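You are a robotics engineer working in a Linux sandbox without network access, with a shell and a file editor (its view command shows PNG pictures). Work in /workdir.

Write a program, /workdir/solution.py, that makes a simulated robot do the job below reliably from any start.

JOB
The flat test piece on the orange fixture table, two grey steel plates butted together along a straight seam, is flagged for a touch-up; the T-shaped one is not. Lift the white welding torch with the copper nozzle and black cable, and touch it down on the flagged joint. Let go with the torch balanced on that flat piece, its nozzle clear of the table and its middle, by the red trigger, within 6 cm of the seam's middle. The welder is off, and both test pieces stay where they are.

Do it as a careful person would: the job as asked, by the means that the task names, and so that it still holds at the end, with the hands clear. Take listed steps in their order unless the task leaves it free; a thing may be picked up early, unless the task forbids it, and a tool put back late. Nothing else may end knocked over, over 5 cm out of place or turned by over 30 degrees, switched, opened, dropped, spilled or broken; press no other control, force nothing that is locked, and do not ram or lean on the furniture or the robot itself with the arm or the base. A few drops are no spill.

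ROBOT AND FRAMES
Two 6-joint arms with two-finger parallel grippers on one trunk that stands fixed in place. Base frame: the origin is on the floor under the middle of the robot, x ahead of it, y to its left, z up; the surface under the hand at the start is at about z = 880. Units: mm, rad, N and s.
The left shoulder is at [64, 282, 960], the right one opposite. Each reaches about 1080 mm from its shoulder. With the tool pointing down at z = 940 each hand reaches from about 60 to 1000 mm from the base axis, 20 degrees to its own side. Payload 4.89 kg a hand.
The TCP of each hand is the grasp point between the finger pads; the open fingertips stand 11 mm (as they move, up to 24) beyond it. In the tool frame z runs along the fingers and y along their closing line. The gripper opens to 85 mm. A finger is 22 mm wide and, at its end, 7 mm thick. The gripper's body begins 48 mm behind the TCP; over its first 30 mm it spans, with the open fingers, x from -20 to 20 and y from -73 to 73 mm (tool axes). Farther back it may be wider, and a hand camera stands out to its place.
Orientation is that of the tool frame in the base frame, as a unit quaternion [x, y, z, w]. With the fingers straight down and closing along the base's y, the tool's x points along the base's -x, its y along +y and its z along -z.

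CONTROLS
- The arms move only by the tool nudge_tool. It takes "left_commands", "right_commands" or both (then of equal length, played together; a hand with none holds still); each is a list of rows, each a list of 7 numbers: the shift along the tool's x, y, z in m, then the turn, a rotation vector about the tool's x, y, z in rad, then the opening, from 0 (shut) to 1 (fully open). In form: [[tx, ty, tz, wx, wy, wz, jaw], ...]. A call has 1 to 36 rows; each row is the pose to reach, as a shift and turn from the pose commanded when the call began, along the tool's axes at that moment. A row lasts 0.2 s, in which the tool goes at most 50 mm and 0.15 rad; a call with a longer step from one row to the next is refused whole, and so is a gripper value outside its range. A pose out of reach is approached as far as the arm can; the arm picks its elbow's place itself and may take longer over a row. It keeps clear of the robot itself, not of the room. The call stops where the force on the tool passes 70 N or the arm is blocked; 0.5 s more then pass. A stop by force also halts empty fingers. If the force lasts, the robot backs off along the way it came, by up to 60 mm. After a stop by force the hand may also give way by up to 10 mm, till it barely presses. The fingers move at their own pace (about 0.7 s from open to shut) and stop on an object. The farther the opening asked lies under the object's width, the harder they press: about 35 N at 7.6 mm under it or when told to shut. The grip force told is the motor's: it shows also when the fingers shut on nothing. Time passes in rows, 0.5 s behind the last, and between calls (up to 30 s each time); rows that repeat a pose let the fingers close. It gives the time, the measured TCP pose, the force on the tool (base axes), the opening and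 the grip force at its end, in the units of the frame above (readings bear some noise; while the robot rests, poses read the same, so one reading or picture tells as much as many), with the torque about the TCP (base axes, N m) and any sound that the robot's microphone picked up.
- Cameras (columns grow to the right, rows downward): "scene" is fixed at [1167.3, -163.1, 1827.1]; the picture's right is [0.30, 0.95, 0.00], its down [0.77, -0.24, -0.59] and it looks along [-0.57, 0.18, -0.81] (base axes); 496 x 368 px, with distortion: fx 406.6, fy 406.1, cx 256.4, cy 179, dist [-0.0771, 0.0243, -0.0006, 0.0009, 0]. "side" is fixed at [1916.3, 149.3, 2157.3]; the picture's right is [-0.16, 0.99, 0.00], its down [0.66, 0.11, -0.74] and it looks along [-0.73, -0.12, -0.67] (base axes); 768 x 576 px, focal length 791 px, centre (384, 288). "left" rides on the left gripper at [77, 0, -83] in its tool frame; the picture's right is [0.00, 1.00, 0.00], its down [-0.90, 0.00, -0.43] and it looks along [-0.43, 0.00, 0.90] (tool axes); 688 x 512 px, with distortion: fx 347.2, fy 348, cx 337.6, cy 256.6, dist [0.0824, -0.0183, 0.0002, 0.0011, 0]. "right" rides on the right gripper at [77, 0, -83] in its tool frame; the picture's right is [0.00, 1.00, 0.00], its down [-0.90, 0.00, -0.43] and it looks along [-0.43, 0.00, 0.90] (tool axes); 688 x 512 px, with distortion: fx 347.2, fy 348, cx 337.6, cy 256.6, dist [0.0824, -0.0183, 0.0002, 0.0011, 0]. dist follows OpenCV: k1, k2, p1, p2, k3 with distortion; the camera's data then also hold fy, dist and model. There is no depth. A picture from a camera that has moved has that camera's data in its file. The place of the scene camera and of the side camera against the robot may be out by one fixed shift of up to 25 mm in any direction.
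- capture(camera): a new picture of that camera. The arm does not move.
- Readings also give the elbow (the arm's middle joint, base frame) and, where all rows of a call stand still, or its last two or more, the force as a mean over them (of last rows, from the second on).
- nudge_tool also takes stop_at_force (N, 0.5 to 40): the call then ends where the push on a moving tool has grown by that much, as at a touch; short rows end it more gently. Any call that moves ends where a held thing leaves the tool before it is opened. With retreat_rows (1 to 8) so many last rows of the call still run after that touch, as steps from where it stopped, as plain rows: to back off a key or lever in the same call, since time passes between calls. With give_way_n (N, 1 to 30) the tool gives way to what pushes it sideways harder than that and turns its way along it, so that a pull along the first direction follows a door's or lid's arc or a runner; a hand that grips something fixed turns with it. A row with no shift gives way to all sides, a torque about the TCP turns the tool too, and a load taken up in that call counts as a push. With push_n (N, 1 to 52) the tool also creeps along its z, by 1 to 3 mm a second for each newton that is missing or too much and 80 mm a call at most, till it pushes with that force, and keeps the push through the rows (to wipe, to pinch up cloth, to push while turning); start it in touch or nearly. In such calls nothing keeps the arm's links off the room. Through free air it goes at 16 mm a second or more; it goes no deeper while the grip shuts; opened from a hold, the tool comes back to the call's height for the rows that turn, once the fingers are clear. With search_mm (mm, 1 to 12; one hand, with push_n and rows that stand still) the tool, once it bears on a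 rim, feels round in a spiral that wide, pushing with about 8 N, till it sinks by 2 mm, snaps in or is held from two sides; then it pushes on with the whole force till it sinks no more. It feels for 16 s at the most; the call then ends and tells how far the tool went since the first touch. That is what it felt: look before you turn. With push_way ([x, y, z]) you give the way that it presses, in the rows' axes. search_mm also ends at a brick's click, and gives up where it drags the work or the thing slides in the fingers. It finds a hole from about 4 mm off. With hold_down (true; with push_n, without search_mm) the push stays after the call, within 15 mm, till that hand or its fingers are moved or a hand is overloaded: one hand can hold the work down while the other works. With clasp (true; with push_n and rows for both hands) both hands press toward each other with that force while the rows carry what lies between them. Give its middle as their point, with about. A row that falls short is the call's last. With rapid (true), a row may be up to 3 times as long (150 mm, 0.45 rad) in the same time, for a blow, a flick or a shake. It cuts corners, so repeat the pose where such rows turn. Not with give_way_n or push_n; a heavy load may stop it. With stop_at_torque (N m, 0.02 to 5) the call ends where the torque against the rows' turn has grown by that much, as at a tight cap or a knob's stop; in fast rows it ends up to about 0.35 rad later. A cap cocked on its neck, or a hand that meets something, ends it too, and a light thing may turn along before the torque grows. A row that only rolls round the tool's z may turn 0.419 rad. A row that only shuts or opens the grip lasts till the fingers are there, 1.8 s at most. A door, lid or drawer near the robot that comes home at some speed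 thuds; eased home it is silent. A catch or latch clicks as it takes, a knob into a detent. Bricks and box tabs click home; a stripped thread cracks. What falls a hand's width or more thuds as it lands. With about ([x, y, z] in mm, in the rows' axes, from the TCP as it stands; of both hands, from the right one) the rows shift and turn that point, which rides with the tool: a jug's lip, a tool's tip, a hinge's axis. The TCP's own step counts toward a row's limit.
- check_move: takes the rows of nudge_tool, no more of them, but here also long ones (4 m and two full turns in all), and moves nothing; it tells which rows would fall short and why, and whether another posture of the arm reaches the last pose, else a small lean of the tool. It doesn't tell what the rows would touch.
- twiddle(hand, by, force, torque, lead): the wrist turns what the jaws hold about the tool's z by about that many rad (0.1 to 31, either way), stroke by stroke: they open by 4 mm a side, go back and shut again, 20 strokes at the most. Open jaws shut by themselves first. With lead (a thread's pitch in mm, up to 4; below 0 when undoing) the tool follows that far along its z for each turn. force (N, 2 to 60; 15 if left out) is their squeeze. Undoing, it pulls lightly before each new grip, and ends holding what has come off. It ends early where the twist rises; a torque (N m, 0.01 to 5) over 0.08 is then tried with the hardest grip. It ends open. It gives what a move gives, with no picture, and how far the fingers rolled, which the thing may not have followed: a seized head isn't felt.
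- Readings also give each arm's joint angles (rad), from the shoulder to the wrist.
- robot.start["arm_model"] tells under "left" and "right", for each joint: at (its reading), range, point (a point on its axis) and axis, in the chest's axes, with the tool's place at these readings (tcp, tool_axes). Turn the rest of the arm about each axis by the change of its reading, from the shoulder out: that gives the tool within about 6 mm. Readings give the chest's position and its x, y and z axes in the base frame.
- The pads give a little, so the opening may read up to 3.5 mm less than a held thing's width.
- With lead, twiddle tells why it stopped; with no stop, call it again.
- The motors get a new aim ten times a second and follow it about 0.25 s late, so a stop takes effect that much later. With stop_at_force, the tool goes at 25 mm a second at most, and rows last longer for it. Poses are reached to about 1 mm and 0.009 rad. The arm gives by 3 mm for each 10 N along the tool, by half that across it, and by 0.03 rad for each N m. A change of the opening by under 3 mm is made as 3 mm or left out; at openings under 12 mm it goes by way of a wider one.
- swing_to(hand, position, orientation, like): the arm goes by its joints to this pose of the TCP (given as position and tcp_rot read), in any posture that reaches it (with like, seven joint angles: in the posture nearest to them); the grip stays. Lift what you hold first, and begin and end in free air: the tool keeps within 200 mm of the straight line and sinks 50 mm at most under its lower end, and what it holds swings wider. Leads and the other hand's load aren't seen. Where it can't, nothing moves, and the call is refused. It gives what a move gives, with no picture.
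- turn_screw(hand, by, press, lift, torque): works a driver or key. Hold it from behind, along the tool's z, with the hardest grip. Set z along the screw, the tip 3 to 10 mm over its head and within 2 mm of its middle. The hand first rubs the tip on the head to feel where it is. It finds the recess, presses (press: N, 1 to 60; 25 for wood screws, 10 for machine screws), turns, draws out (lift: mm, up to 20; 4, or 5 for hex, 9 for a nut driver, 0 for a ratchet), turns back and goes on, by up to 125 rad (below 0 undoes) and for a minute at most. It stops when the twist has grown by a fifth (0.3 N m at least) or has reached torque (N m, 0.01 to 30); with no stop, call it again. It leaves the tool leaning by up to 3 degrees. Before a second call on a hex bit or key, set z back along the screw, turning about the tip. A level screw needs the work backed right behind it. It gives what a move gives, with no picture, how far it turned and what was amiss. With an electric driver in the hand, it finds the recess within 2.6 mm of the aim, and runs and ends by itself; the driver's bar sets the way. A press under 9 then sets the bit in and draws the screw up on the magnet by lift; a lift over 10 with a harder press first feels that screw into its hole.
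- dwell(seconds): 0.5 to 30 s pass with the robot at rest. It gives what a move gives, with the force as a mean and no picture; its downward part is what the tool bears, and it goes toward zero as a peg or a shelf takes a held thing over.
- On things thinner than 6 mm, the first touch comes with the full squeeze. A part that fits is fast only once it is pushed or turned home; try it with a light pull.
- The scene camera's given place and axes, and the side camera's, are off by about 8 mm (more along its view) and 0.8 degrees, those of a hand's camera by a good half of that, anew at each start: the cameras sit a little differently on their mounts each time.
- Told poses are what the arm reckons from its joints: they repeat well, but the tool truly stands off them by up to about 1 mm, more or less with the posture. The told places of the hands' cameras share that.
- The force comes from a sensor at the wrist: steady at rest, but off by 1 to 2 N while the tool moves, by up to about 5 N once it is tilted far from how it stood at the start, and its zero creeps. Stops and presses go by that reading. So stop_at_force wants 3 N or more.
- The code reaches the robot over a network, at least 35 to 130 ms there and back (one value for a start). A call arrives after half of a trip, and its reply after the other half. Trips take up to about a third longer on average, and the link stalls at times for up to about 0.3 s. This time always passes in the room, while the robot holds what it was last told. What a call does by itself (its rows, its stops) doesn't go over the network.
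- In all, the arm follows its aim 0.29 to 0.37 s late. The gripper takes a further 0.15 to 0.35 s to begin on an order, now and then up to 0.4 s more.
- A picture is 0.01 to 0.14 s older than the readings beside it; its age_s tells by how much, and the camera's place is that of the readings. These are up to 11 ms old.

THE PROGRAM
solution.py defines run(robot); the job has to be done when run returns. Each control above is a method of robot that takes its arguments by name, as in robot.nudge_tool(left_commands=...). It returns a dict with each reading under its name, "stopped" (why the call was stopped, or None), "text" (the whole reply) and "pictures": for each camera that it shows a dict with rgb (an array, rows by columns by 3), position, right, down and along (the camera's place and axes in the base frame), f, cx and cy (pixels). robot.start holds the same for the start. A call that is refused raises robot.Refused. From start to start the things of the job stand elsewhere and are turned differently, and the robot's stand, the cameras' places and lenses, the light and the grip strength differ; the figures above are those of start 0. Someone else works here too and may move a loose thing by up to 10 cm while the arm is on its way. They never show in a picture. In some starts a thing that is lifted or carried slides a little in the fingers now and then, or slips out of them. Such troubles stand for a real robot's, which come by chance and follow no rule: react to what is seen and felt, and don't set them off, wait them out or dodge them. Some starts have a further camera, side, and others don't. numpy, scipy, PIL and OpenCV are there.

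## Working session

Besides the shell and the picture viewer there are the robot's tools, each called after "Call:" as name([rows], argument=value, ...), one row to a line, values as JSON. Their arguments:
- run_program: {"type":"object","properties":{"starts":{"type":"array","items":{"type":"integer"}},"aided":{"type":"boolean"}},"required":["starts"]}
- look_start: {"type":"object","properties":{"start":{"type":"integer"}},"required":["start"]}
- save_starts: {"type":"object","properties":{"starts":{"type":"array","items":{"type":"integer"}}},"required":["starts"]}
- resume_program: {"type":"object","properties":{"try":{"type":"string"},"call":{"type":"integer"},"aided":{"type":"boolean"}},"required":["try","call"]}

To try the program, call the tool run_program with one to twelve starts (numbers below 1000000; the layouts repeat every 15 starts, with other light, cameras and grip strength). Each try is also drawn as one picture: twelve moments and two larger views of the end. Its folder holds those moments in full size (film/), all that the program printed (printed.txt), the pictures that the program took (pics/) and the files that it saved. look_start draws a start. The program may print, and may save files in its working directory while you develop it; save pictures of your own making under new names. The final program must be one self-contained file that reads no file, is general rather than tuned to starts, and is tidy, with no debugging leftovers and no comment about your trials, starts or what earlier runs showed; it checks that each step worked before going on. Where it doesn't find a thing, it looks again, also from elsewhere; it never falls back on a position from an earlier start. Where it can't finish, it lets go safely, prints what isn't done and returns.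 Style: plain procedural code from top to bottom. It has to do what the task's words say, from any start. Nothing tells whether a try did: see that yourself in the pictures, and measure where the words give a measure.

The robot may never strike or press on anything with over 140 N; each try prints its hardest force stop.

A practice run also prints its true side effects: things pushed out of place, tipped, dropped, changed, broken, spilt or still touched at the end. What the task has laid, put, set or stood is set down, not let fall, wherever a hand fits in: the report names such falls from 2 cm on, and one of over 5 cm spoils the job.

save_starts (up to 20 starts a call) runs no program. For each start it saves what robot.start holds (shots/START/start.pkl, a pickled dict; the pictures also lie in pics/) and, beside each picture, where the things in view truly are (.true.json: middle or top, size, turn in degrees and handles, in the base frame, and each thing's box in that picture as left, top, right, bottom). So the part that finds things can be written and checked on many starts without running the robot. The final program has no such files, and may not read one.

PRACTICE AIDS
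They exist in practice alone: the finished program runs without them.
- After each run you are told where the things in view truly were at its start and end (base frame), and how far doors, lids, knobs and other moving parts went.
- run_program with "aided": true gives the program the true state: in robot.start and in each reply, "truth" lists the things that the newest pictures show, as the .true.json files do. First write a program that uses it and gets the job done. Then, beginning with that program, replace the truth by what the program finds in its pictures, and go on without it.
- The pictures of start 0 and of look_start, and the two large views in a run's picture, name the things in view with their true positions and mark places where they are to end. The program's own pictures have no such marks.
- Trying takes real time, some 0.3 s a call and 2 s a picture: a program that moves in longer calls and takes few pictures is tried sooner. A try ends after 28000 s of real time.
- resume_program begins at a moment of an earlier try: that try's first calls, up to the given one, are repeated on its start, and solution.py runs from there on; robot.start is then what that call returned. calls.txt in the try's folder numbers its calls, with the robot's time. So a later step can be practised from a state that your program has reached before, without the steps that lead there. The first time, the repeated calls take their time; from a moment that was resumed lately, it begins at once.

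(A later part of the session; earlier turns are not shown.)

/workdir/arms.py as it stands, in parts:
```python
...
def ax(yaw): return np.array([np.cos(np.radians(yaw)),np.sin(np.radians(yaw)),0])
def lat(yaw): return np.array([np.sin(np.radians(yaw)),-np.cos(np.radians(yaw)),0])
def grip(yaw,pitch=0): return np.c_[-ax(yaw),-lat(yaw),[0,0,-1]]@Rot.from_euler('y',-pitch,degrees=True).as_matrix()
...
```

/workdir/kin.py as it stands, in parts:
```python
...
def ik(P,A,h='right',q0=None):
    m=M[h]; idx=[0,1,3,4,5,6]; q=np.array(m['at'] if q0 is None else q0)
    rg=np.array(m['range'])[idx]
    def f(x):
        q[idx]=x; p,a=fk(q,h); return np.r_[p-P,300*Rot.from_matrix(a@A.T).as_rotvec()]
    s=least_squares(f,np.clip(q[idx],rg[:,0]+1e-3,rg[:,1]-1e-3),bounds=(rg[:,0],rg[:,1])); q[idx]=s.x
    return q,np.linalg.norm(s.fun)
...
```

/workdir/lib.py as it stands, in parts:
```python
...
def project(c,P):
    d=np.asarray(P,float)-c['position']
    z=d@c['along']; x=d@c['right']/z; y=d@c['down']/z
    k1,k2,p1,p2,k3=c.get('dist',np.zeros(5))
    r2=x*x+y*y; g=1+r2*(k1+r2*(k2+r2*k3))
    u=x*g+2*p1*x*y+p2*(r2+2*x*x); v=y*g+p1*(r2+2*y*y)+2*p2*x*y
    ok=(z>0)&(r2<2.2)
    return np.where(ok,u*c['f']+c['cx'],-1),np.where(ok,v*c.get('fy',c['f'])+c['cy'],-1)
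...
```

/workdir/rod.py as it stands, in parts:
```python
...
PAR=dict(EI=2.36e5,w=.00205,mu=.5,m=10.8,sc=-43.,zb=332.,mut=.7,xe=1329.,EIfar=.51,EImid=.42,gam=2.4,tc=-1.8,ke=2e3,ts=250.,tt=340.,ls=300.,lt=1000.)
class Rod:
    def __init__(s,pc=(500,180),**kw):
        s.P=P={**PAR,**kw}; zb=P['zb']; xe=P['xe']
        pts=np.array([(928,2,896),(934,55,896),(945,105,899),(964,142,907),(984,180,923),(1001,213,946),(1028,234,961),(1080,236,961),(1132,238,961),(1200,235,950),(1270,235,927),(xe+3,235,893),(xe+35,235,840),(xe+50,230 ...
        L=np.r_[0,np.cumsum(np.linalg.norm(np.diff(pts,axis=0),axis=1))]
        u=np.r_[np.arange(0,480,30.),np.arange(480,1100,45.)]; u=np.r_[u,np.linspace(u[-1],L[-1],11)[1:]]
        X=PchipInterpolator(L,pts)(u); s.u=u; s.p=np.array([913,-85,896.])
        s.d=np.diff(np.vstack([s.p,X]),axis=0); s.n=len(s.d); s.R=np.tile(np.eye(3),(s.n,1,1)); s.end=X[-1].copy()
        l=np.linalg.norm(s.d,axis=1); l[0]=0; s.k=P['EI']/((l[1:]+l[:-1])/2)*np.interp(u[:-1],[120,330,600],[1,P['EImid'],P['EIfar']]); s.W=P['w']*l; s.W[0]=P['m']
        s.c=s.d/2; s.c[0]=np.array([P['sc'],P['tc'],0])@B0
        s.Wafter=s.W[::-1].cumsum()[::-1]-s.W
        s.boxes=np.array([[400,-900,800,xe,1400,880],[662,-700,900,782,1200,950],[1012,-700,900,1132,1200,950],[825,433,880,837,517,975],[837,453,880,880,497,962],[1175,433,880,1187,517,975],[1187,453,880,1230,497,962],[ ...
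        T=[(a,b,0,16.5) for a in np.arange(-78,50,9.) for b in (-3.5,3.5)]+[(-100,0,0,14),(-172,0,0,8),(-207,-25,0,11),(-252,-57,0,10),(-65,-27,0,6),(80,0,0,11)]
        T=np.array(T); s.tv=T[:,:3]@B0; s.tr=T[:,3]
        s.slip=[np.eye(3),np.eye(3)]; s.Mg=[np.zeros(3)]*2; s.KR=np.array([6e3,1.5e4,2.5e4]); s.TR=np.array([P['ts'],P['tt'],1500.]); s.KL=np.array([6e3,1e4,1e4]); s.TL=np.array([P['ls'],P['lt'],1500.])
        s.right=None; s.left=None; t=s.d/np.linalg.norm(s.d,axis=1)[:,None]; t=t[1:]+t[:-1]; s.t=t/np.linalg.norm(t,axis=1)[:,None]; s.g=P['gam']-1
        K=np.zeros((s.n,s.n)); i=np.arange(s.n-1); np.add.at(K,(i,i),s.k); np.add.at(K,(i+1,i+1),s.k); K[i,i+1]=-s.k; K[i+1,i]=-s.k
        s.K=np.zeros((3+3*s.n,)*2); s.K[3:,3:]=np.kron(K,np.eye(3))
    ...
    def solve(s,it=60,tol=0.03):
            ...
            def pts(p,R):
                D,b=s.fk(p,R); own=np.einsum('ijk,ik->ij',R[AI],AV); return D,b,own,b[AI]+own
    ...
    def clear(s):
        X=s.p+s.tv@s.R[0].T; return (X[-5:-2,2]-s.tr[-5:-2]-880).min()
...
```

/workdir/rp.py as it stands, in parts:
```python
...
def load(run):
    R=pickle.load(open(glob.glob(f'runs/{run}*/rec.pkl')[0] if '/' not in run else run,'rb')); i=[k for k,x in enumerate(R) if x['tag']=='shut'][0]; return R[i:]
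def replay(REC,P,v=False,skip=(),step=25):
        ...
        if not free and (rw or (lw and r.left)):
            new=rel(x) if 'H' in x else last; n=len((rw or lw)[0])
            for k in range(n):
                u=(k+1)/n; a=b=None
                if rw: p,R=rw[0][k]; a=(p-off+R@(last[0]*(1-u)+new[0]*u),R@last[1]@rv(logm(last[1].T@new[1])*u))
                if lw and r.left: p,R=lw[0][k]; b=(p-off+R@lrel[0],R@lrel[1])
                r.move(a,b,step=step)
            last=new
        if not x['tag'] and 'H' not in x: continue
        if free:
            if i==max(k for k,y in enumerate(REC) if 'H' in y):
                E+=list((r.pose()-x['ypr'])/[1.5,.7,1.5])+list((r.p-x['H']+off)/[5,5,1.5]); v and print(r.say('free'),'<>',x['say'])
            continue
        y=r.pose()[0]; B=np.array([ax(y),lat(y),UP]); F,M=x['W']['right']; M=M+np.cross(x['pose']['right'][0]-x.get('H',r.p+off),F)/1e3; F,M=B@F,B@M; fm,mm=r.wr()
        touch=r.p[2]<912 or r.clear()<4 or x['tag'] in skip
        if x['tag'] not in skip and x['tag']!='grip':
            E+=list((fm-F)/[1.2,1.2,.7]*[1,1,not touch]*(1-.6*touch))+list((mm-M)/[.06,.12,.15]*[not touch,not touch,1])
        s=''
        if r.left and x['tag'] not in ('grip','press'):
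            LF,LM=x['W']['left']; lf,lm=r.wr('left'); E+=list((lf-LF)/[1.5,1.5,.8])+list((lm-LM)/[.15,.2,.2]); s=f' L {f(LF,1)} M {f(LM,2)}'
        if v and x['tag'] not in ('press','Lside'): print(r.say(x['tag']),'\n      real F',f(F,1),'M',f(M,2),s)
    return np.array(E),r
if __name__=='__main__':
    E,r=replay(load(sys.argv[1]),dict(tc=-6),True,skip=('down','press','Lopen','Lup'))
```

```bash
cd /workdir; python3 - <<'E'
import pickle,numpy as np
R=pickle.load(open('runs/021_start4/rec.pkl','rb'))
for x in R[-16:]: print(x['hold'],x['ways']['right'][0][-1][0].round(),(x['pose']['right'][0]-x['ways']['right'][0][-1][0]).round(),x['W']['right'][0].round(),x['width']['right'],x.get('say'))
import kin
from arms import *
for P in (15,20,25):
    print(P,[(round(kin.ik(np.array(p,float),grip(y,P),'right')[0][3],2)) for p,y in [((912,-90,905),80),((917,-90,1055),82),((962,-140,905),80),((967,-140,1055),82),((967,-140,1020),82),((575,350,915),82),((505,420,1030),82),((530,390,1000),82)]])
E
```

```text
0 [ 874. -174.  946.] [-0.  0.  0.] [-1.  1. -0.] 67.9 None
3 [ 874. -174.  905.] [-0.  0. -0.] [-1.  1. -0.] 67.9 None
5 [ 874. -174.  905.] [-0.  0.  0.] [ 0.  0. -0.] 36.8 T 872,-184,899 ypr 80,2.3,2 clr 1 nz 891
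3 [ 870. -175.  941.] [ 0.  1. -1.] [  1.   1. -12.] 36.8 T 869,-184,932 ypr 81,10.3,4 clr 1 nz 894
3 [ 865. -175. 1046.] [ 0.  0. -1.] [  2.   1. -14.] 36.8 T 863,-185,1037 ypr 79,10.0,3 clr 107 nz 1000
3 [ 690. -135. 1050.] [ 0.  1. -1.] [  5.   2. -14.] 36.5 T 683,-141,1040 ypr 40,4.8,10 clr 139 nz 1028
3 [410. -70. 990.] [2. 1. 0.] [ 11.   2. -13.] 36.5 T 407,-72,977 ypr 28,7.2,12 clr 67 nz 957
3 [ 870. -175.  909.] [ 3.  1. 13.] [ 6.  3. 11.] 36.5 None
4 [ 870. -175.  909.] [ 2. -1. 17.] [ 0.  1. -2.] 67.9 None
3 [ 863. -185.  996.] [-4. -2. -1.] [-0.  1. -0.] 67.9 T 874,-180,900 ypr 81,2.7,2 clr 1 nz 891
0 [ 873. -185.  946.] [-2. -1.  1.] [-0.  1. -0.] 67.9 None
3 [ 873. -185.  905.] [-0.  1. -0.] [ 0.  1. -0.] 67.9 None
5 [ 873. -185.  905.] [-0.  1.  1.] [-2. -0.  2.] 36.5 T 875,-180,900 ypr 81,2.7,2 clr 1 nz 891
3 [ 867. -190.  941.] [-2. -0. -1.] [  2.  -0. -12.] 36.5 T 867,-186,933 ypr 81,6.8,3 clr 16 nz 908
3 [ 862. -190. 1046.] [-7. -3. -2.] [  2.  -0. -13.] 36.5 T 857,-189,1037 ypr 79,1.3,6 clr 147 nz 1036
3 [ 690. -135. 1050.] [-7. -3. -9.] [  3.   1. -13.] 36.5 T 687,-135,1029 ypr 39,1.5,10 clr 142 nz 1030
15 [np.float64(0.5), np.float64(0.03), np.float64(0.03), np.float64(0.03), np.float64(0.03), np.float64(0.6), np.float64(0.03), np.float64(0.24)]
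20 [np.float64(0.6), np.float64(0.03), np.float64(0.06), np.float64(0.03), np.float64(0.03), np.float64(0.74), np.float64(0.2), np.float64(0.51)]
25 [np.float64(0.68), np.float64(0.03), np.float64(0.3), np.float64(0.03), np.float64(0.03), np.float64(0.85), np.float64(0.49), np.float64(0.67)]
```

```bash
cd /workdir; python3 - <<'E'
import numpy as np,kin
from arms import ax,lat
from scipy.spatial.transform import Rotation as Rot
def grip(yaw,pitch=0,roll=0):
    a=ax(yaw); A=np.c_[-a,-lat(yaw),[0,0,-1]]
    return Rot.from_rotvec(-a*np.radians(roll)).as_matrix()@A@Rot.from_euler('y',-pitch,degrees=True).as_matrix()
def spare(p,R):
    d=np.array([p[0]-64,p[1]+282,0]); d=d/np.linalg.norm(d); lo,hi=-100,150
    for _ in range(7):
        m=(lo+hi)/2; q,e=kin.ik(p+d*m,R,'right')
        if e<1 and q[3]>.1: lo=m
        else: hi=m
    return round(lo)
for off in ((0,0,0),(50,-50,0)):
  for P in (15,20,25):
    for ro in (0,5,10,15):
        print(off,P,ro,[spare(np.array(p,float)+off,grip(y,P,ro)) for p,y in [((912,-90,904),80),((912,-90,950),81),((897,-90,1015),83),((880,-85,1040),72),((840,-65,1045),55),((740,-35,1045),40)]])
E
```

```text
(0, 0, 0) 15 0 [23, 11, 4, 21, 64, 148]
(0, 0, 0) 15 5 [43, 31, 25, 39, 76, 148]
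(0, 0, 0) 15 10 [60, 50, 45, 56, 88, 148]
(0, 0, 0) 15 15 [78, 68, 64, 74, 99, 148]
(0, 0, 0) 20 0 [35, 23, 15, 35, 84, 148]
(0, 0, 0) 20 5 [52, 43, 35, 52, 95, 148]
(0, 0, 0) 20 10 [70, 60, 54, 70, 107, 148]
(0, 0, 0) 20 15 [88, 78, 74, 88, 119, 148]
(0, 0, 0) 25 0 [45, 33, 25, 50, 103, 148]
(0, 0, 0) 25 5 [62, 52, 45, 68, 115, 148]
(0, 0, 0) 25 10 [80, 70, 64, 84, 125, 148]
(0, 0, 0) 25 15 [95, 86, 82, 99, 136, 148]
(50, -50, 0) 15 0 [-10, -24, -32, -14, 33, 125]
(50, -50, 0) 15 5 [9, -2, -10, 5, 46, 132]
(50, -50, 0) 15 10 [27, 17, 11, 25, 60, 138]
(50, -50, 0) 15 15 [46, 37, 31, 43, 74, 146]
(50, -50, 0) 20 0 [-2, -14, -22, 0, 52, 148]
(50, -50, 0) 20 5 [17, 5, 0, 19, 66, 148]
(50, -50, 0) 20 10 [37, 25, 19, 37, 78, 148]
(50, -50, 0) 20 15 [52, 45, 39, 54, 91, 148]
(50, -50, 0) 25 0 [7, -4, -12, 15, 72, 148]
(50, -50, 0) 25 5 [25, 15, 7, 33, 84, 148]
(50, -50, 0) 25 10 [43, 33, 27, 50, 95, 148]
(50, -50, 0) 25 15 [60, 50, 46, 66, 107, 148]
```

```bash
cd /workdir; python3 - <<'E'
s=open('rod.py').read()
s=s.replace("(xe+400,110,zb+250),(xe+430,100,zb+450)],float)","(xe+400,110,zb+250),(xe+430,100,zb+450)],float)\n        pts[13:,1]+=P['ya']*np.linspace(0,1,len(pts)-13); pts[13:,0]=xe+50+(pts[13:,0]-xe-50)*P['xa']; pts[3:9,2]+=P['kz']*np.array([.3,.6,1,1,.6,0]); pts[3:7,0]+=P['kx']*np.array([.5,1,1,.5])")
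s=s.replace("ke=2e3,","ke=2e3,ya=0.,xa=1.,kz=0.,kx=0.,hw=3.5,")
s=s.replace("for b in (-3.5,3.5)]","for b in (-P['hw'],P['hw'])]")
open('rod.py','w').write(s)
s=open('rp.py').read()
s=s.replace("E+=list((lf-LF)/[1.5,1.5,.8])+list((lm-LM)/[.15,.2,.2])","E+=list((lf-LF)/[1.5,1.5,.8]*(.25 if x['tag']=='ease' else 1))+list((lm-LM)/[.15,.25,.25]*(.3 if x['tag']=='ease' else 1))")
s=s.replace("if x['tag'] not in skip and x['tag']!='grip':","if x['tag'] and x['tag'] not in skip and x['tag'] not in ('grip','press','Lopen'):")
s=s.replace("touch=r.p[2]<912 or r.clear()<4 or","touch=x.get('H',r.p)[2]<916 or x['ypr'][1]>10.5 or")
s=s.replace("        if not x['tag'] and 'H' not in x: continue","        if 'H' not in x: continue")
open('rp.py','w').write(s)
E
cat > fit2.py <<'E'
from rp import *
import json
RUNS=[(load('018'),('down','press','Lopen','Lup')),(load('019_start2'),()),(load('019_start5'),()),(load('019_start13'),())]
SD=dict(EI=4e4,w=.0003,mu=.08,m=.3,sc=4,zb=70,xe=8,EIfar=.12,EImid=.1,gam=.5,tc=2,ke=1500,ya=60,xa=.2,kz=3,kx=3,mut=.1,hw=.8)
P0={**PAR,'tc':-4.,'ke':4e3}; K=list(SD); sd=np.array([SD[k] for k in K])
def par(x): P={**P0,**{k:P0[k]+v for k,v in zip(K,x*sd)}}; P['ke']=abs(P['ke'])+10; return P
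def res(x):
    try: return np.concatenate([replay(R,par(x),skip=sk)[0] for R,sk in RUNS]+[x/3])
    except Exception as e: print(e); return None
def loss(E): return 1e9 if E is None else np.log1p(E**2/2).sum()*2
if __name__=='__main__':
    from multiprocessing import Pool
    x=np.zeros(len(K)); E=res(x); print(loss(E),len(E),flush=True); rng=np.random.default_rng(0)
    with Pool(2) as p:
        for it in range(7):
            h=rng.choice([-1,1],len(K))*.8; J=np.array([(e-E)/a if e is not None else 0*E for e,a in zip(p.map(res,x+np.diag(h)),h)]).T
            w=1/(1+E**2/2); C=[x-np.linalg.solve(J.T*w@J+lam*np.eye(len(K)),J.T*w@E)*a for lam,a in ((.3,1),(2,1),(8,1),(2,1.8))]
            O=p.map(res,C); i=np.argmin([loss(o) for o in O])
            if loss(O[i])<loss(E): x,E=C[i],O[i]
            print(it,round(loss(E)),{k:float(f'{par(x)[k]:.3g}') for k in K},flush=True); json.dump(par(x),open('par.json','w'))
E
nohup python3 fit2.py > fit2.txt 2>&1 &
sleep 45; cat fit2.txt
```

```text
339.8516949777254 386
```

```bash
cd /workdir; cat fit2.txt; python3 - <<'E'
import lib,cv2,numpy as np,glob
from rod import ax,lat
def rect(c,H,Y,z,k=3):
    T,S=np.meshgrid(np.arange(-90,50,1/k),np.arange(-290,110,1/k),indexing='ij')
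    P=H+S[...,None]*ax(Y)+T[...,None]*lat(Y); P[...,2]=z; u,v=lib.project(c,P)
    im=cv2.remap(c['rgb'],u.astype('f4'),v.astype('f4'),cv2.INTER_CUBIC)[:,:,::-1].copy()
    for s in range(-280,110,20): cv2.line(im,((s+290)*k,0),((s+290)*k,8),(0,255,0),1); cv2.putText(im,str(s),((s+290)*k-12,20),0,.35,(255,255,255),1)
    for t in range(-80,50,20): cv2.line(im,(0,(t+90)*k),(8,(t+90)*k),(0,255,0),1); cv2.putText(im,str(t),(10,(t+90)*k+4),0,.35,(255,255,255),1)
    return im
best=[]
for f in glob.glob('runs/00[2-5]*/pics/*right.png')+glob.glob('runs/011*/pics/*t.png'):
    c=lib.load(f[:-4]); n=int(f.split('start')[1].split('/')[0]); off={0:(0,0),4:(-50,-100),6:(0,-50),9:(-50,-50)}[n]; H=np.array([913+off[0],-85+off[1],896.])
    u,v=lib.project(c,[H-260*ax(80)-60*lat(80),H+90*ax(80)])
    if (u>0).all() and (u<688).all() and (v>0).all() and (v<400).all(): best.append((np.linalg.norm(c['position']-H+90*ax(80)),f,c,H))
best.sort(key=lambda a:a[0]); print([(round(b[0]),b[1],b[2]['position'].round()) for b in best[:4]])
cv2.imwrite('/tmp/m.png',np.vstack([rect(b[2],b[3],80,896) for b in best[:2]]))
E
```

```text
339.8516949777254 386
0 267 {'EI': 210000.0, 'w': 0.00206, 'mu': 0.623, 'm': 10.8, 'sc': -36.8, 'zb': 292.0, 'xe': 1320.0, 'EIfar': 0.543, 'EImid': 0.374, 'gam': 2.78, 'tc': -6.36, 'ke': 4460.0, 'ya': -4.53, 'xa': 0.902, 'kz': -3.95, 'kx': 6.66, 'mut': 0.635, 'hw': 3.31}
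[(317, 'runs/002_start0/pics/017_right.png', array([ 766., -130., 1182.])), (331, 'runs/002_start0/pics/014_right.png', array([ 759., -145., 1196.])), (353, 'runs/002_start0/pics/012_right.png', array([ 746., -123., 1211.])), (380, 'runs/002_start0/pics/010_right.png', array([ 729., -115., 1232.]))]
```

View /tmp/m.png

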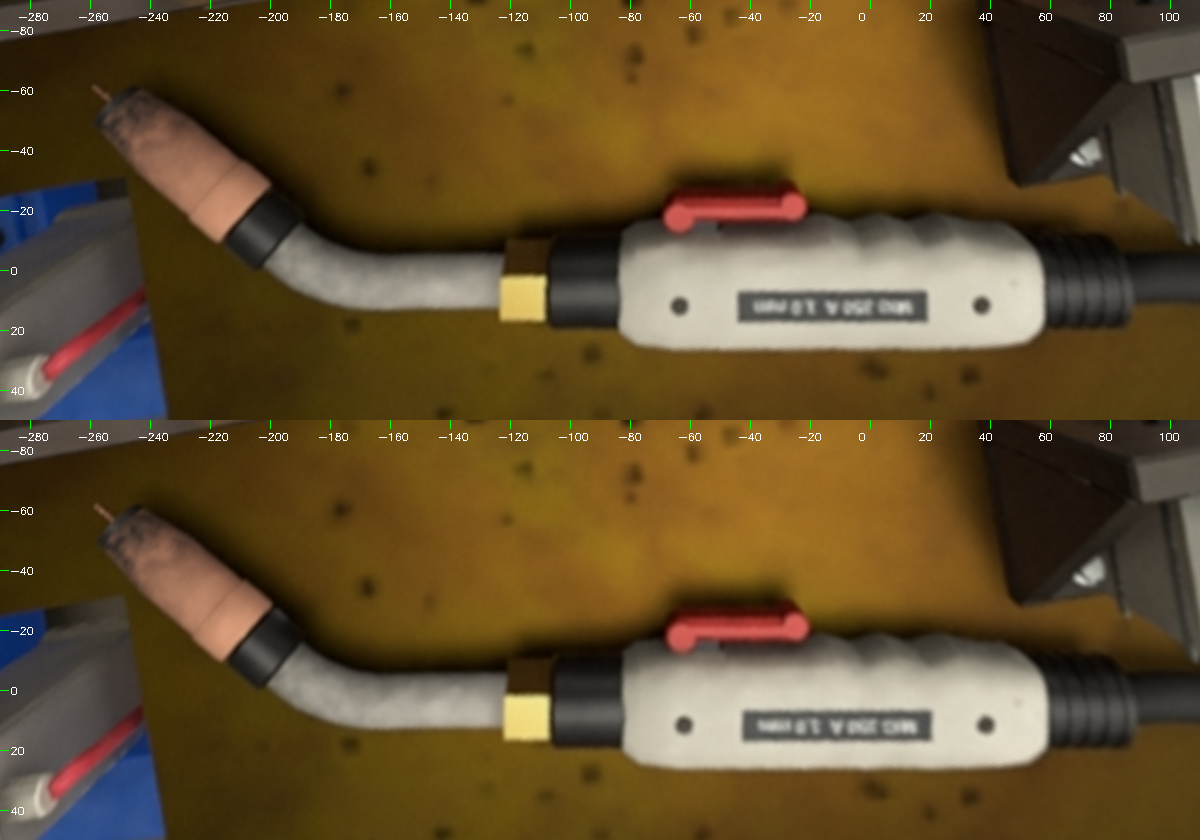

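```bash
cd /workdir; cat fit2.txt; cat par.json; ps aux | grep python | head; ls; cat head.py
```

```text
339.8516949777254 386
0 267 {'EI': 210000.0, 'w': 0.00206, 'mu': 0.623, 'm': 10.8, 'sc': -36.8, 'zb': 292.0, 'xe': 1320.0, 'EIfar': 0.543, 'EImid': 0.374, 'gam': 2.78, 'tc': -6.36, 'ke': 4460.0, 'ya': -4.53, 'xa': 0.902, 'kz': -3.95, 'kx': 6.66, 'mut': 0.635, 'hw': 3.31}
agent     3579  0.0  0.0   4320  2684 ?        S    20:36   0:00 grep python
arms.py
fit.py
fit2.py
fit2.txt
head.py
head_old.py
kin.py
lib.py
log.txt
map1.py
mos.py
par.json
pics
rep14.py
rod.py
rod_old.py
rp.py
runs
s2.py
shots
solution.py
srch.py
srch1.txt
start0
tab.py
tr.py
virt.py
import numpy as np, pickle, cv2
from scipy.spatial.transform import Rotation as Rot
LOG=open('log.txt','w')
def log(*a): print(*a,file=LOG,flush=True)
def ax(yaw): return np.array([np.cos(np.radians(yaw)),np.sin(np.radians(yaw)),0])
def lat(yaw): return np.array([np.sin(np.radians(yaw)),-np.cos(np.radians(yaw)),0])
UP=np.array([0,0,1.])
def grip(yaw,pitch=0,roll=0):
    a=ax(yaw); A=np.c_[-a,-lat(yaw),-UP]
    return Rot.from_rotvec(-a*np.radians(roll)).as_matrix()@A@Rot.from_euler('y',-pitch,degrees=True).as_matrix()
st={'cmd':{},'zero':{}}; REC=[]
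def save(): pickle.dump(REC,open('rec.pkl','wb'))
def pose(h):
    r = st['r']; return np.array(r[h+'_position']), Rot.from_quat(r[h+'_tcp_rot']).as_matrix()
def begin(robot):
    st['r']=robot.start; st['robot']=robot
    for h in ('left','right'): st['cmd'][h]=pose(h); st['zero'][h]=(np.zeros(3),np.zeros(3))
def tare(h):
    r=st['robot'].dwell(seconds=0.5); st['r']=r; R=pose(h)[1]
    st['zero'][h]=(R.T@np.array(r[h+'_contact_force']),R.T@np.array(r[h+'_moment']))
def wr(h):
    r=st['r']; p,R=pose(h)
    F=np.array(r.get(h+'_mean force',r[h+'_contact_force']))-R@st['zero'][h][0]; M=np.array(r[h+'_moment'])-R@st['zero'][h][1]
    yaw=np.degrees(np.arctan2(-R[0,1],R[1,1]))
    B=np.array([ax(yaw),lat(yaw),UP])
    f=lambda v,n: ','.join(f'{x:.{n}f}' for x in v)
    return f'{h[0].upper()} {f(p,0)} y{yaw:.0f} w{r[h+"_gripper_width"]:.0f} F {f(B@F,1)} M {f(B@M,2)}'
def path(ways,step=20,turn=0.06,hold=3,tag='',**kw):
    """ways: {hand:([(p,R),...],jaw)}"""
    n=len(next(iter(ways.values()))[0]); rows={h:[] for h in ways}
    cur={h:st['cmd'][h] for h in ways}
    for i in range(n):
        k=1
        for h,(w,j) in ways.items():
            k=max(k,np.linalg.norm(w[i][0]-cur[h][0])/step,Rot.from_matrix(cur[h][1].T@w[i][1]).magnitude()/turn)
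        k=int(np.ceil(k-1e-6))
        for h,(w,j) in ways.items():
            p0,R0=st['cmd'][h]; pa,Ra=cur[h]; rv=Rot.from_matrix(Ra.T@w[i][1]).as_rotvec()
            for u in np.arange(1,k+1)/k:
                rows[h].append((pa+(w[i][0]-pa)*u,Ra@Rot.from_rotvec(rv*u).as_matrix(),j))
            cur[h]=(np.array(w[i][0],float),w[i][1])
    for h in ways: rows[h]+=[rows[h][-1]]*hold
    N=len(rows[h])
    for a in range(0,N,36):
        cmds={}
        for h in ways:
            p0,R0=st['cmd'][h]
            cmds[h+'_commands']=[[float(v) for v in [*(R0.T@(p-p0)/1000),*Rot.from_matrix(R0.T@R).as_rotvec(),j]] for p,R,j in rows[h][a:a+36]]
        r=st['r']=st['robot'].nudge_tool(**cmds,**kw)
        for h in ways: st['cmd'][h]=pose(h) if r['stopped'] else rows[h][a:a+36][-1][:2]
        if r['stopped']: break
        for h in ways:
            if hold and a+36>=N and np.linalg.norm(pose(h)[0]-st['cmd'][h][0])>18: log('OFF',h,st['cmd'][h][0].round(),pose(h)[0],[x[:150] for x in r['text'].split(chr(10)) if 'reach' in x]); raise SystemExit
    REC.append(dict(ways=ways,tag=tag,hold=hold,stopped=r['stopped'],pose={h:pose(h) for h in st['cmd']},W={h:wrench(h) for h in st['cmd']},width={h:r[h+'_gripper_width'] for h in st['cmd']})); save()
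    if tag and st.get('auto'): truth('scene',1)
    if tag or r['stopped']: log(f'{tag:7s} t{r["time_s"]:.0f}',' | '.join(wr(h) for h in (('right','left') if st.get('both') else ways)),(r['stopped'] or '')[:70],REC[-1].get('say',''))
    return r
def go(h,p,R,jaw,**kw): return path({h:([(np.array(p,float),R)],jaw)},**kw)
def wrench(h):
    r=st['r']; R=pose(h)[1]
    return np.array(r.get(h+'_mean force',r[h+'_contact_force']))-R@st['zero'][h][0],np.array(r[h+'_moment'])-R@st['zero'][h][1]
def force(h): return wrench(h)[0]
def truth(c='right',quiet=False):
    r=st['robot'].capture(camera=c); T={t['name']:t for t in r.get('truth',[])}
    st['pic']=r['pictures'][c]
    if all('welding torch'+k in T for k in ('',' nozzle',' trigger')):
        t=T['welding torch']; H=np.array(t['handles'][0],float); N=np.array(T['welding torch nozzle']['centre'],float); g=T['welding torch trigger']
        A=np.array([[-228,-40,0],[-85.5,-29.6,0],[0,300,0.]]); Bv=np.array([N-H,np.array(t['centre'])-H,300*np.array(g['axis'])*np.sign(np.array(g['axis'])@lat(t['yaw']+130))])
        Q=Rot.align_vectors(Bv,A*[1,-1,1],weights=[1,.01,1])[0].as_matrix(); a=Q[:,0]; l=-Q[:,1]
        ypr=np.degrees([np.arctan2(a[1],a[0]),np.arcsin(a[2]),-np.arcsin(l[2])]); clr=(H-252*a-57*l)[2]-890
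        say=f'T {H[0]:.0f},{H[1]:.0f},{H[2]:.0f} ypr {ypr[0]:.0f},{ypr[1]:.1f},{ypr[2]:.0f} clr {clr:.0f} nz {N[2]:.0f}'
        if 'butt joint test piece' in T and H[2]<915 and H[0]<700: say+=f" d {np.linalg.norm(np.array(t['centre'])-T['butt joint test piece']['centre']-[0,0,7]):.0f}"
        if REC: REC[-1].update(H=H,ypr=ypr,say=say); save()
        if not quiet: log('       ',say)
    return T
def project(c,P):
    d=np.asarray(P,float)-c['position']
    z=d@c['along']; x=d@c['right']/z; y=d@c['down']/z
    k1,k2,p1,p2,k3=c.get('dist',np.zeros(5))
    r2=x*x+y*y; g=1+r2*(k1+r2*(k2+r2*k3))
    u=x*g+2*p1*x*y+p2*(r2+2*x*x); v=y*g+p1*(r2+2*y*y)+2*p2*x*y
    ok=(z>0)&(r2<2.2)
    return np.where(ok,u*c['f']+c['cx'],-1),np.where(ok,v*c.get('fy',c['f'])+c['cy'],-1)
def flat(c,X,Y,z):
    u,v=project(c,np.dstack([X,Y,np.zeros(X.shape)+z]))
    im=cv2.remap(c['rgb'],u.astype('f4'),v.astype('f4'),cv2.INTER_LINEAR)
    h,w=c['rgb'].shape[:2]
    return im,(u>=0)&(u<w-1)&(v>=0)&(v<h-1)
def trace(pics,xs,ys,zs):
    X,Y=np.meshgrid(xs,ys,indexing='ij'); vol=[]
    for z in zs:
        tot=0
        for c in pics:
            im,ok=flat(c,X,Y,z); im=im.astype('f4')
            v=np.log(im.max(2)+12); sat=(im.max(2)-im.min(2))/(im.max(2)+12)
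            v=v+1.5*sat
            inner=cv2.blur(v,(7,1)); side=cv2.blur(v,(3,1))
            e=np.minimum(np.roll(side,7,1),np.roll(side,-7,1))-inner
            tot=tot+np.tanh(e)*ok+0.5*np.clip(0.15-cv2.blur(sat,(7,1)),-0.3,0)*ok
        vol.append(tot)
    vol=np.stack(vol,2)
    from scipy.ndimage import maximum_filter
    acc=[vol[0]]
    for i in range(1,len(xs)): acc.append(vol[i]+np.maximum(maximum_filter(acc[-1],(5,1)),maximum_filter(acc[-1],(5,3))-0.15))
    j,k=np.unravel_index(acc[-1].argmax(),acc[-1].shape); out=[]
    for i in range(len(xs)-1,-1,-1):
        out.append((xs[i],ys[j],zs[k],vol[i,j,k]))
        if i:
            j0,k0=max(j-2,0),max(k-1,0); a=acc[i-1][j0:j+3,k0:k+2]-0.15*(np.arange(k0,min(k+2,len(zs)))!=k)
            dj,dk=np.unravel_index(a.argmax(),a.shape); j,k=j0+dj,k0+dk
    return np.array(out[::-1])

def lgrip(yaw,up=0,tw=0,LP=24): return Rot.from_rotvec(ax(yaw)*np.radians(tw)).as_matrix()@grip(yaw,LP+up)
def shed():
    p,R=st['cmd']['left']
    go('left',p,R,1,hold=5,tag='Lopen')
    d=0
    for i in range(6):
        f=force('left')@R[:,1]
        if abs(f)<1.2: break
        d=np.sign(f); p=p+R[:,1]*d*22
        go('left',p,R,1,tag='Lside')
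    if d: p=p+R[:,1]*d*25; go('left',p,R,1)
    for dz in (25,30,60):
        p=p+[0,0,dz]; go('left',p,R,1,tag='Lup' if dz==60 else '')
        if np.linalg.norm(force('left'))>4: break
def stage1(robot):
    begin(robot)
    T={t['name']:t for t in robot.start['truth']}
    h=np.array(T['welding torch']['handles'][0]); pc=np.array(T['butt joint test piece']['centre'])
    off=h-[913,-85,896]; h=h-5*ax(80)
    P=25
    path({'left':([(np.array([650,480,1200.]),grip(0))],1),'right':([(np.array([700,-150,1120.]),grip(80,P))],1)},step=45,turn=.14,hold=0)
    path({'right':([(h+[-20,0,100],grip(80,P)),(h+[0,0,50],grip(80,P))],.8)},step=45,hold=0)
    go('right',h+[0,0,9],grip(80,P),.8); tare('right'); st['auto']=1
    go('right',h+[0,0,9],grip(80,P),0,hold=5,tag='shut'); REC[-1].update(off=off,pc=pc)
    W=[(h+[0,0,60],grip(80,P)),(h+[-20,0,135],grip(72,P))]+[(off+p,grip(y,P)) for p,y in [((840,-65,1040),55),((740,-35,1040),40),((600,0,1030),31),((410-off[0],30,990),29)]]
    path({'right':(W,0)},tag='carry')
    return off,pc,P
def stage2(off,l=200,LP=24):
    H=st['cmd']['right'][0]; xg=H[0]+330+l; yg=off[1]+185; pics=[]
    for dy in (80,-30):
        go('left',[xg-90,yg+dy,1140],grip(0,LP),1,step=45,turn=.14); truth('left',1); pics.append(st['pic'])
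    C=trace(pics,np.arange(xg-120,xg+41,4.),np.arange(yg-110,yg+110,2.),np.arange(960,1090,3.))
    k=np.abs(C[:,0]-xg)<=30; fy=np.polyfit(C[k,0]-xg,C[k,1],1); fz=np.polyfit(C[k,0]-xg,C[k,2],1)
    ly=np.degrees(np.arctan(fy[0])); G=np.array([xg,fy[1],fz[1]+4]); log('cable',G.round(),round(ly),round(np.degrees(np.arctan(fz[0]))),C[:,3].mean().round(2)); REC[-1]['cable']=C
    R=grip(ly,LP); go('left',G-70*R[:,2],R,.7,step=40,hold=0); go('left',G,R,.7); tare('left'); st['both']=1; go('left',G,R,0,hold=5,tag='grip')
    return G,ly
def press(target=3,n=6):
    for i in range(n):
        p,R=st['cmd']['right']; f=force('right')[2]
        if abs(f-target)<2.5: break
        go('right',p-UP*np.clip((target-f)*.45,-6,6),R,0,tag='press')
def lay(off,pc,P,G0,ly0,l,q):
    Y=np.degrees(np.arccos((641-(pc-off)[0]+q['tt']+8)/355))+q['dY']; H0=st['cmd']['right'][0]; Y0=29
    H=pc-(q['sc']+5)*ax(Y)-q['tt']*lat(Y); K=H+345*ax(Y)+58*lat(Y); o=np.array([q['ox'],q['oy'],0])
    H[2]=q['zo']-51; G=K+l*.97*ax(q['phi']); G[2]=q['zo']+4; Hs=[];Ls=[]; K0=H0+345*ax(Y0)+58*lat(Y0); err=G0-K0-l*ax(ly0)
    for u in (.17,.33,.5,.67,.83,1):
        Hu=H0+(H+o-H0)*u; Hu[2]=H0[2]+(H[2]-H0[2])*min(1,2.5*u); Yu=Y0+(Y-Y0)*u; ph=ly0+(q['phi']-ly0)*u
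        Gu=Hu+345*ax(Yu)+58*lat(Yu)+l*(1-.03*u)*ax(ph)+err*(1-u); Gu[2]=G0[2]+(G[2]-G0[2])*min(1,2.5*u)
        Hs.append((Hu,grip(Yu,P))); Ls.append((Gu,lgrip(ly0+(q['phi']+q['lo']-ly0)*u)))
    path({'right':(Hs[:3],0),'left':(Ls[:3],0)},tag='half'); path({'right':(Hs[3:],0),'left':(Ls[3:],0)},tag='over')
    G=K+l*q['k']*ax(q['phi2']); G[2]=q['gz']+4+25; H[2]=945; L=lgrip(q['phi2']+q['ly'],q['lp'],q['tw'])
    path({'right':([(H.copy(),grip(Y,P))],0),'left':([(G.copy(),L)],0)},tag='above'); H[2]=922; G[2]-=25
    path({'right':([(H.copy(),grip(Y,P))],0),'left':([(G,L)],0)},tag='down'); press()
def letgo():
    p,R=st['cmd']['right']; p=pose('right')[0]; st['both']=0
    go('right',p,R,.52,hold=5,tag='Ropen'); go('right',p,R,.85,hold=2); go('right',p+[0,0,120],R,.85); st['robot'].dwell(seconds=10); truth()
def survey(off,ys=(480,630)):
    for y in ys:
        go('left',off+[800,y,1280],grip(0,10),1,step=45); truth('left',1)
def ease():
    for i in range(7):
        p,R=st['cmd']['left']; F,M=wrench('left')
        if np.linalg.norm(F)<1.3: break
        go('left',p+np.clip(F*[4,9,9],-25,25),Rot.from_rotvec(np.clip(M*[0,.25,.25],-.1,.1)).as_matrix()@R,0,tag='ease' if i%2 else '',hold=2)
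    p,R=st['cmd']['left']; go('left',p,R,1,hold=5,tag='Lopen')
    go('left',p-R[:,2]*70,R,1,tag='Lup')
def params(pc,off,**kw):
    q=dict(dY=4,sc=-78,tt=-15,ox=-70,oy=80,phi=12,lo=15,zo=1080,phi2=0,k=.95,gz=968,ly=12,lp=0,tw=0); q.update(kw); x,y=(pc-off)[:2]
    q['tt']=max(q['tt'],x-593)
    return q
```

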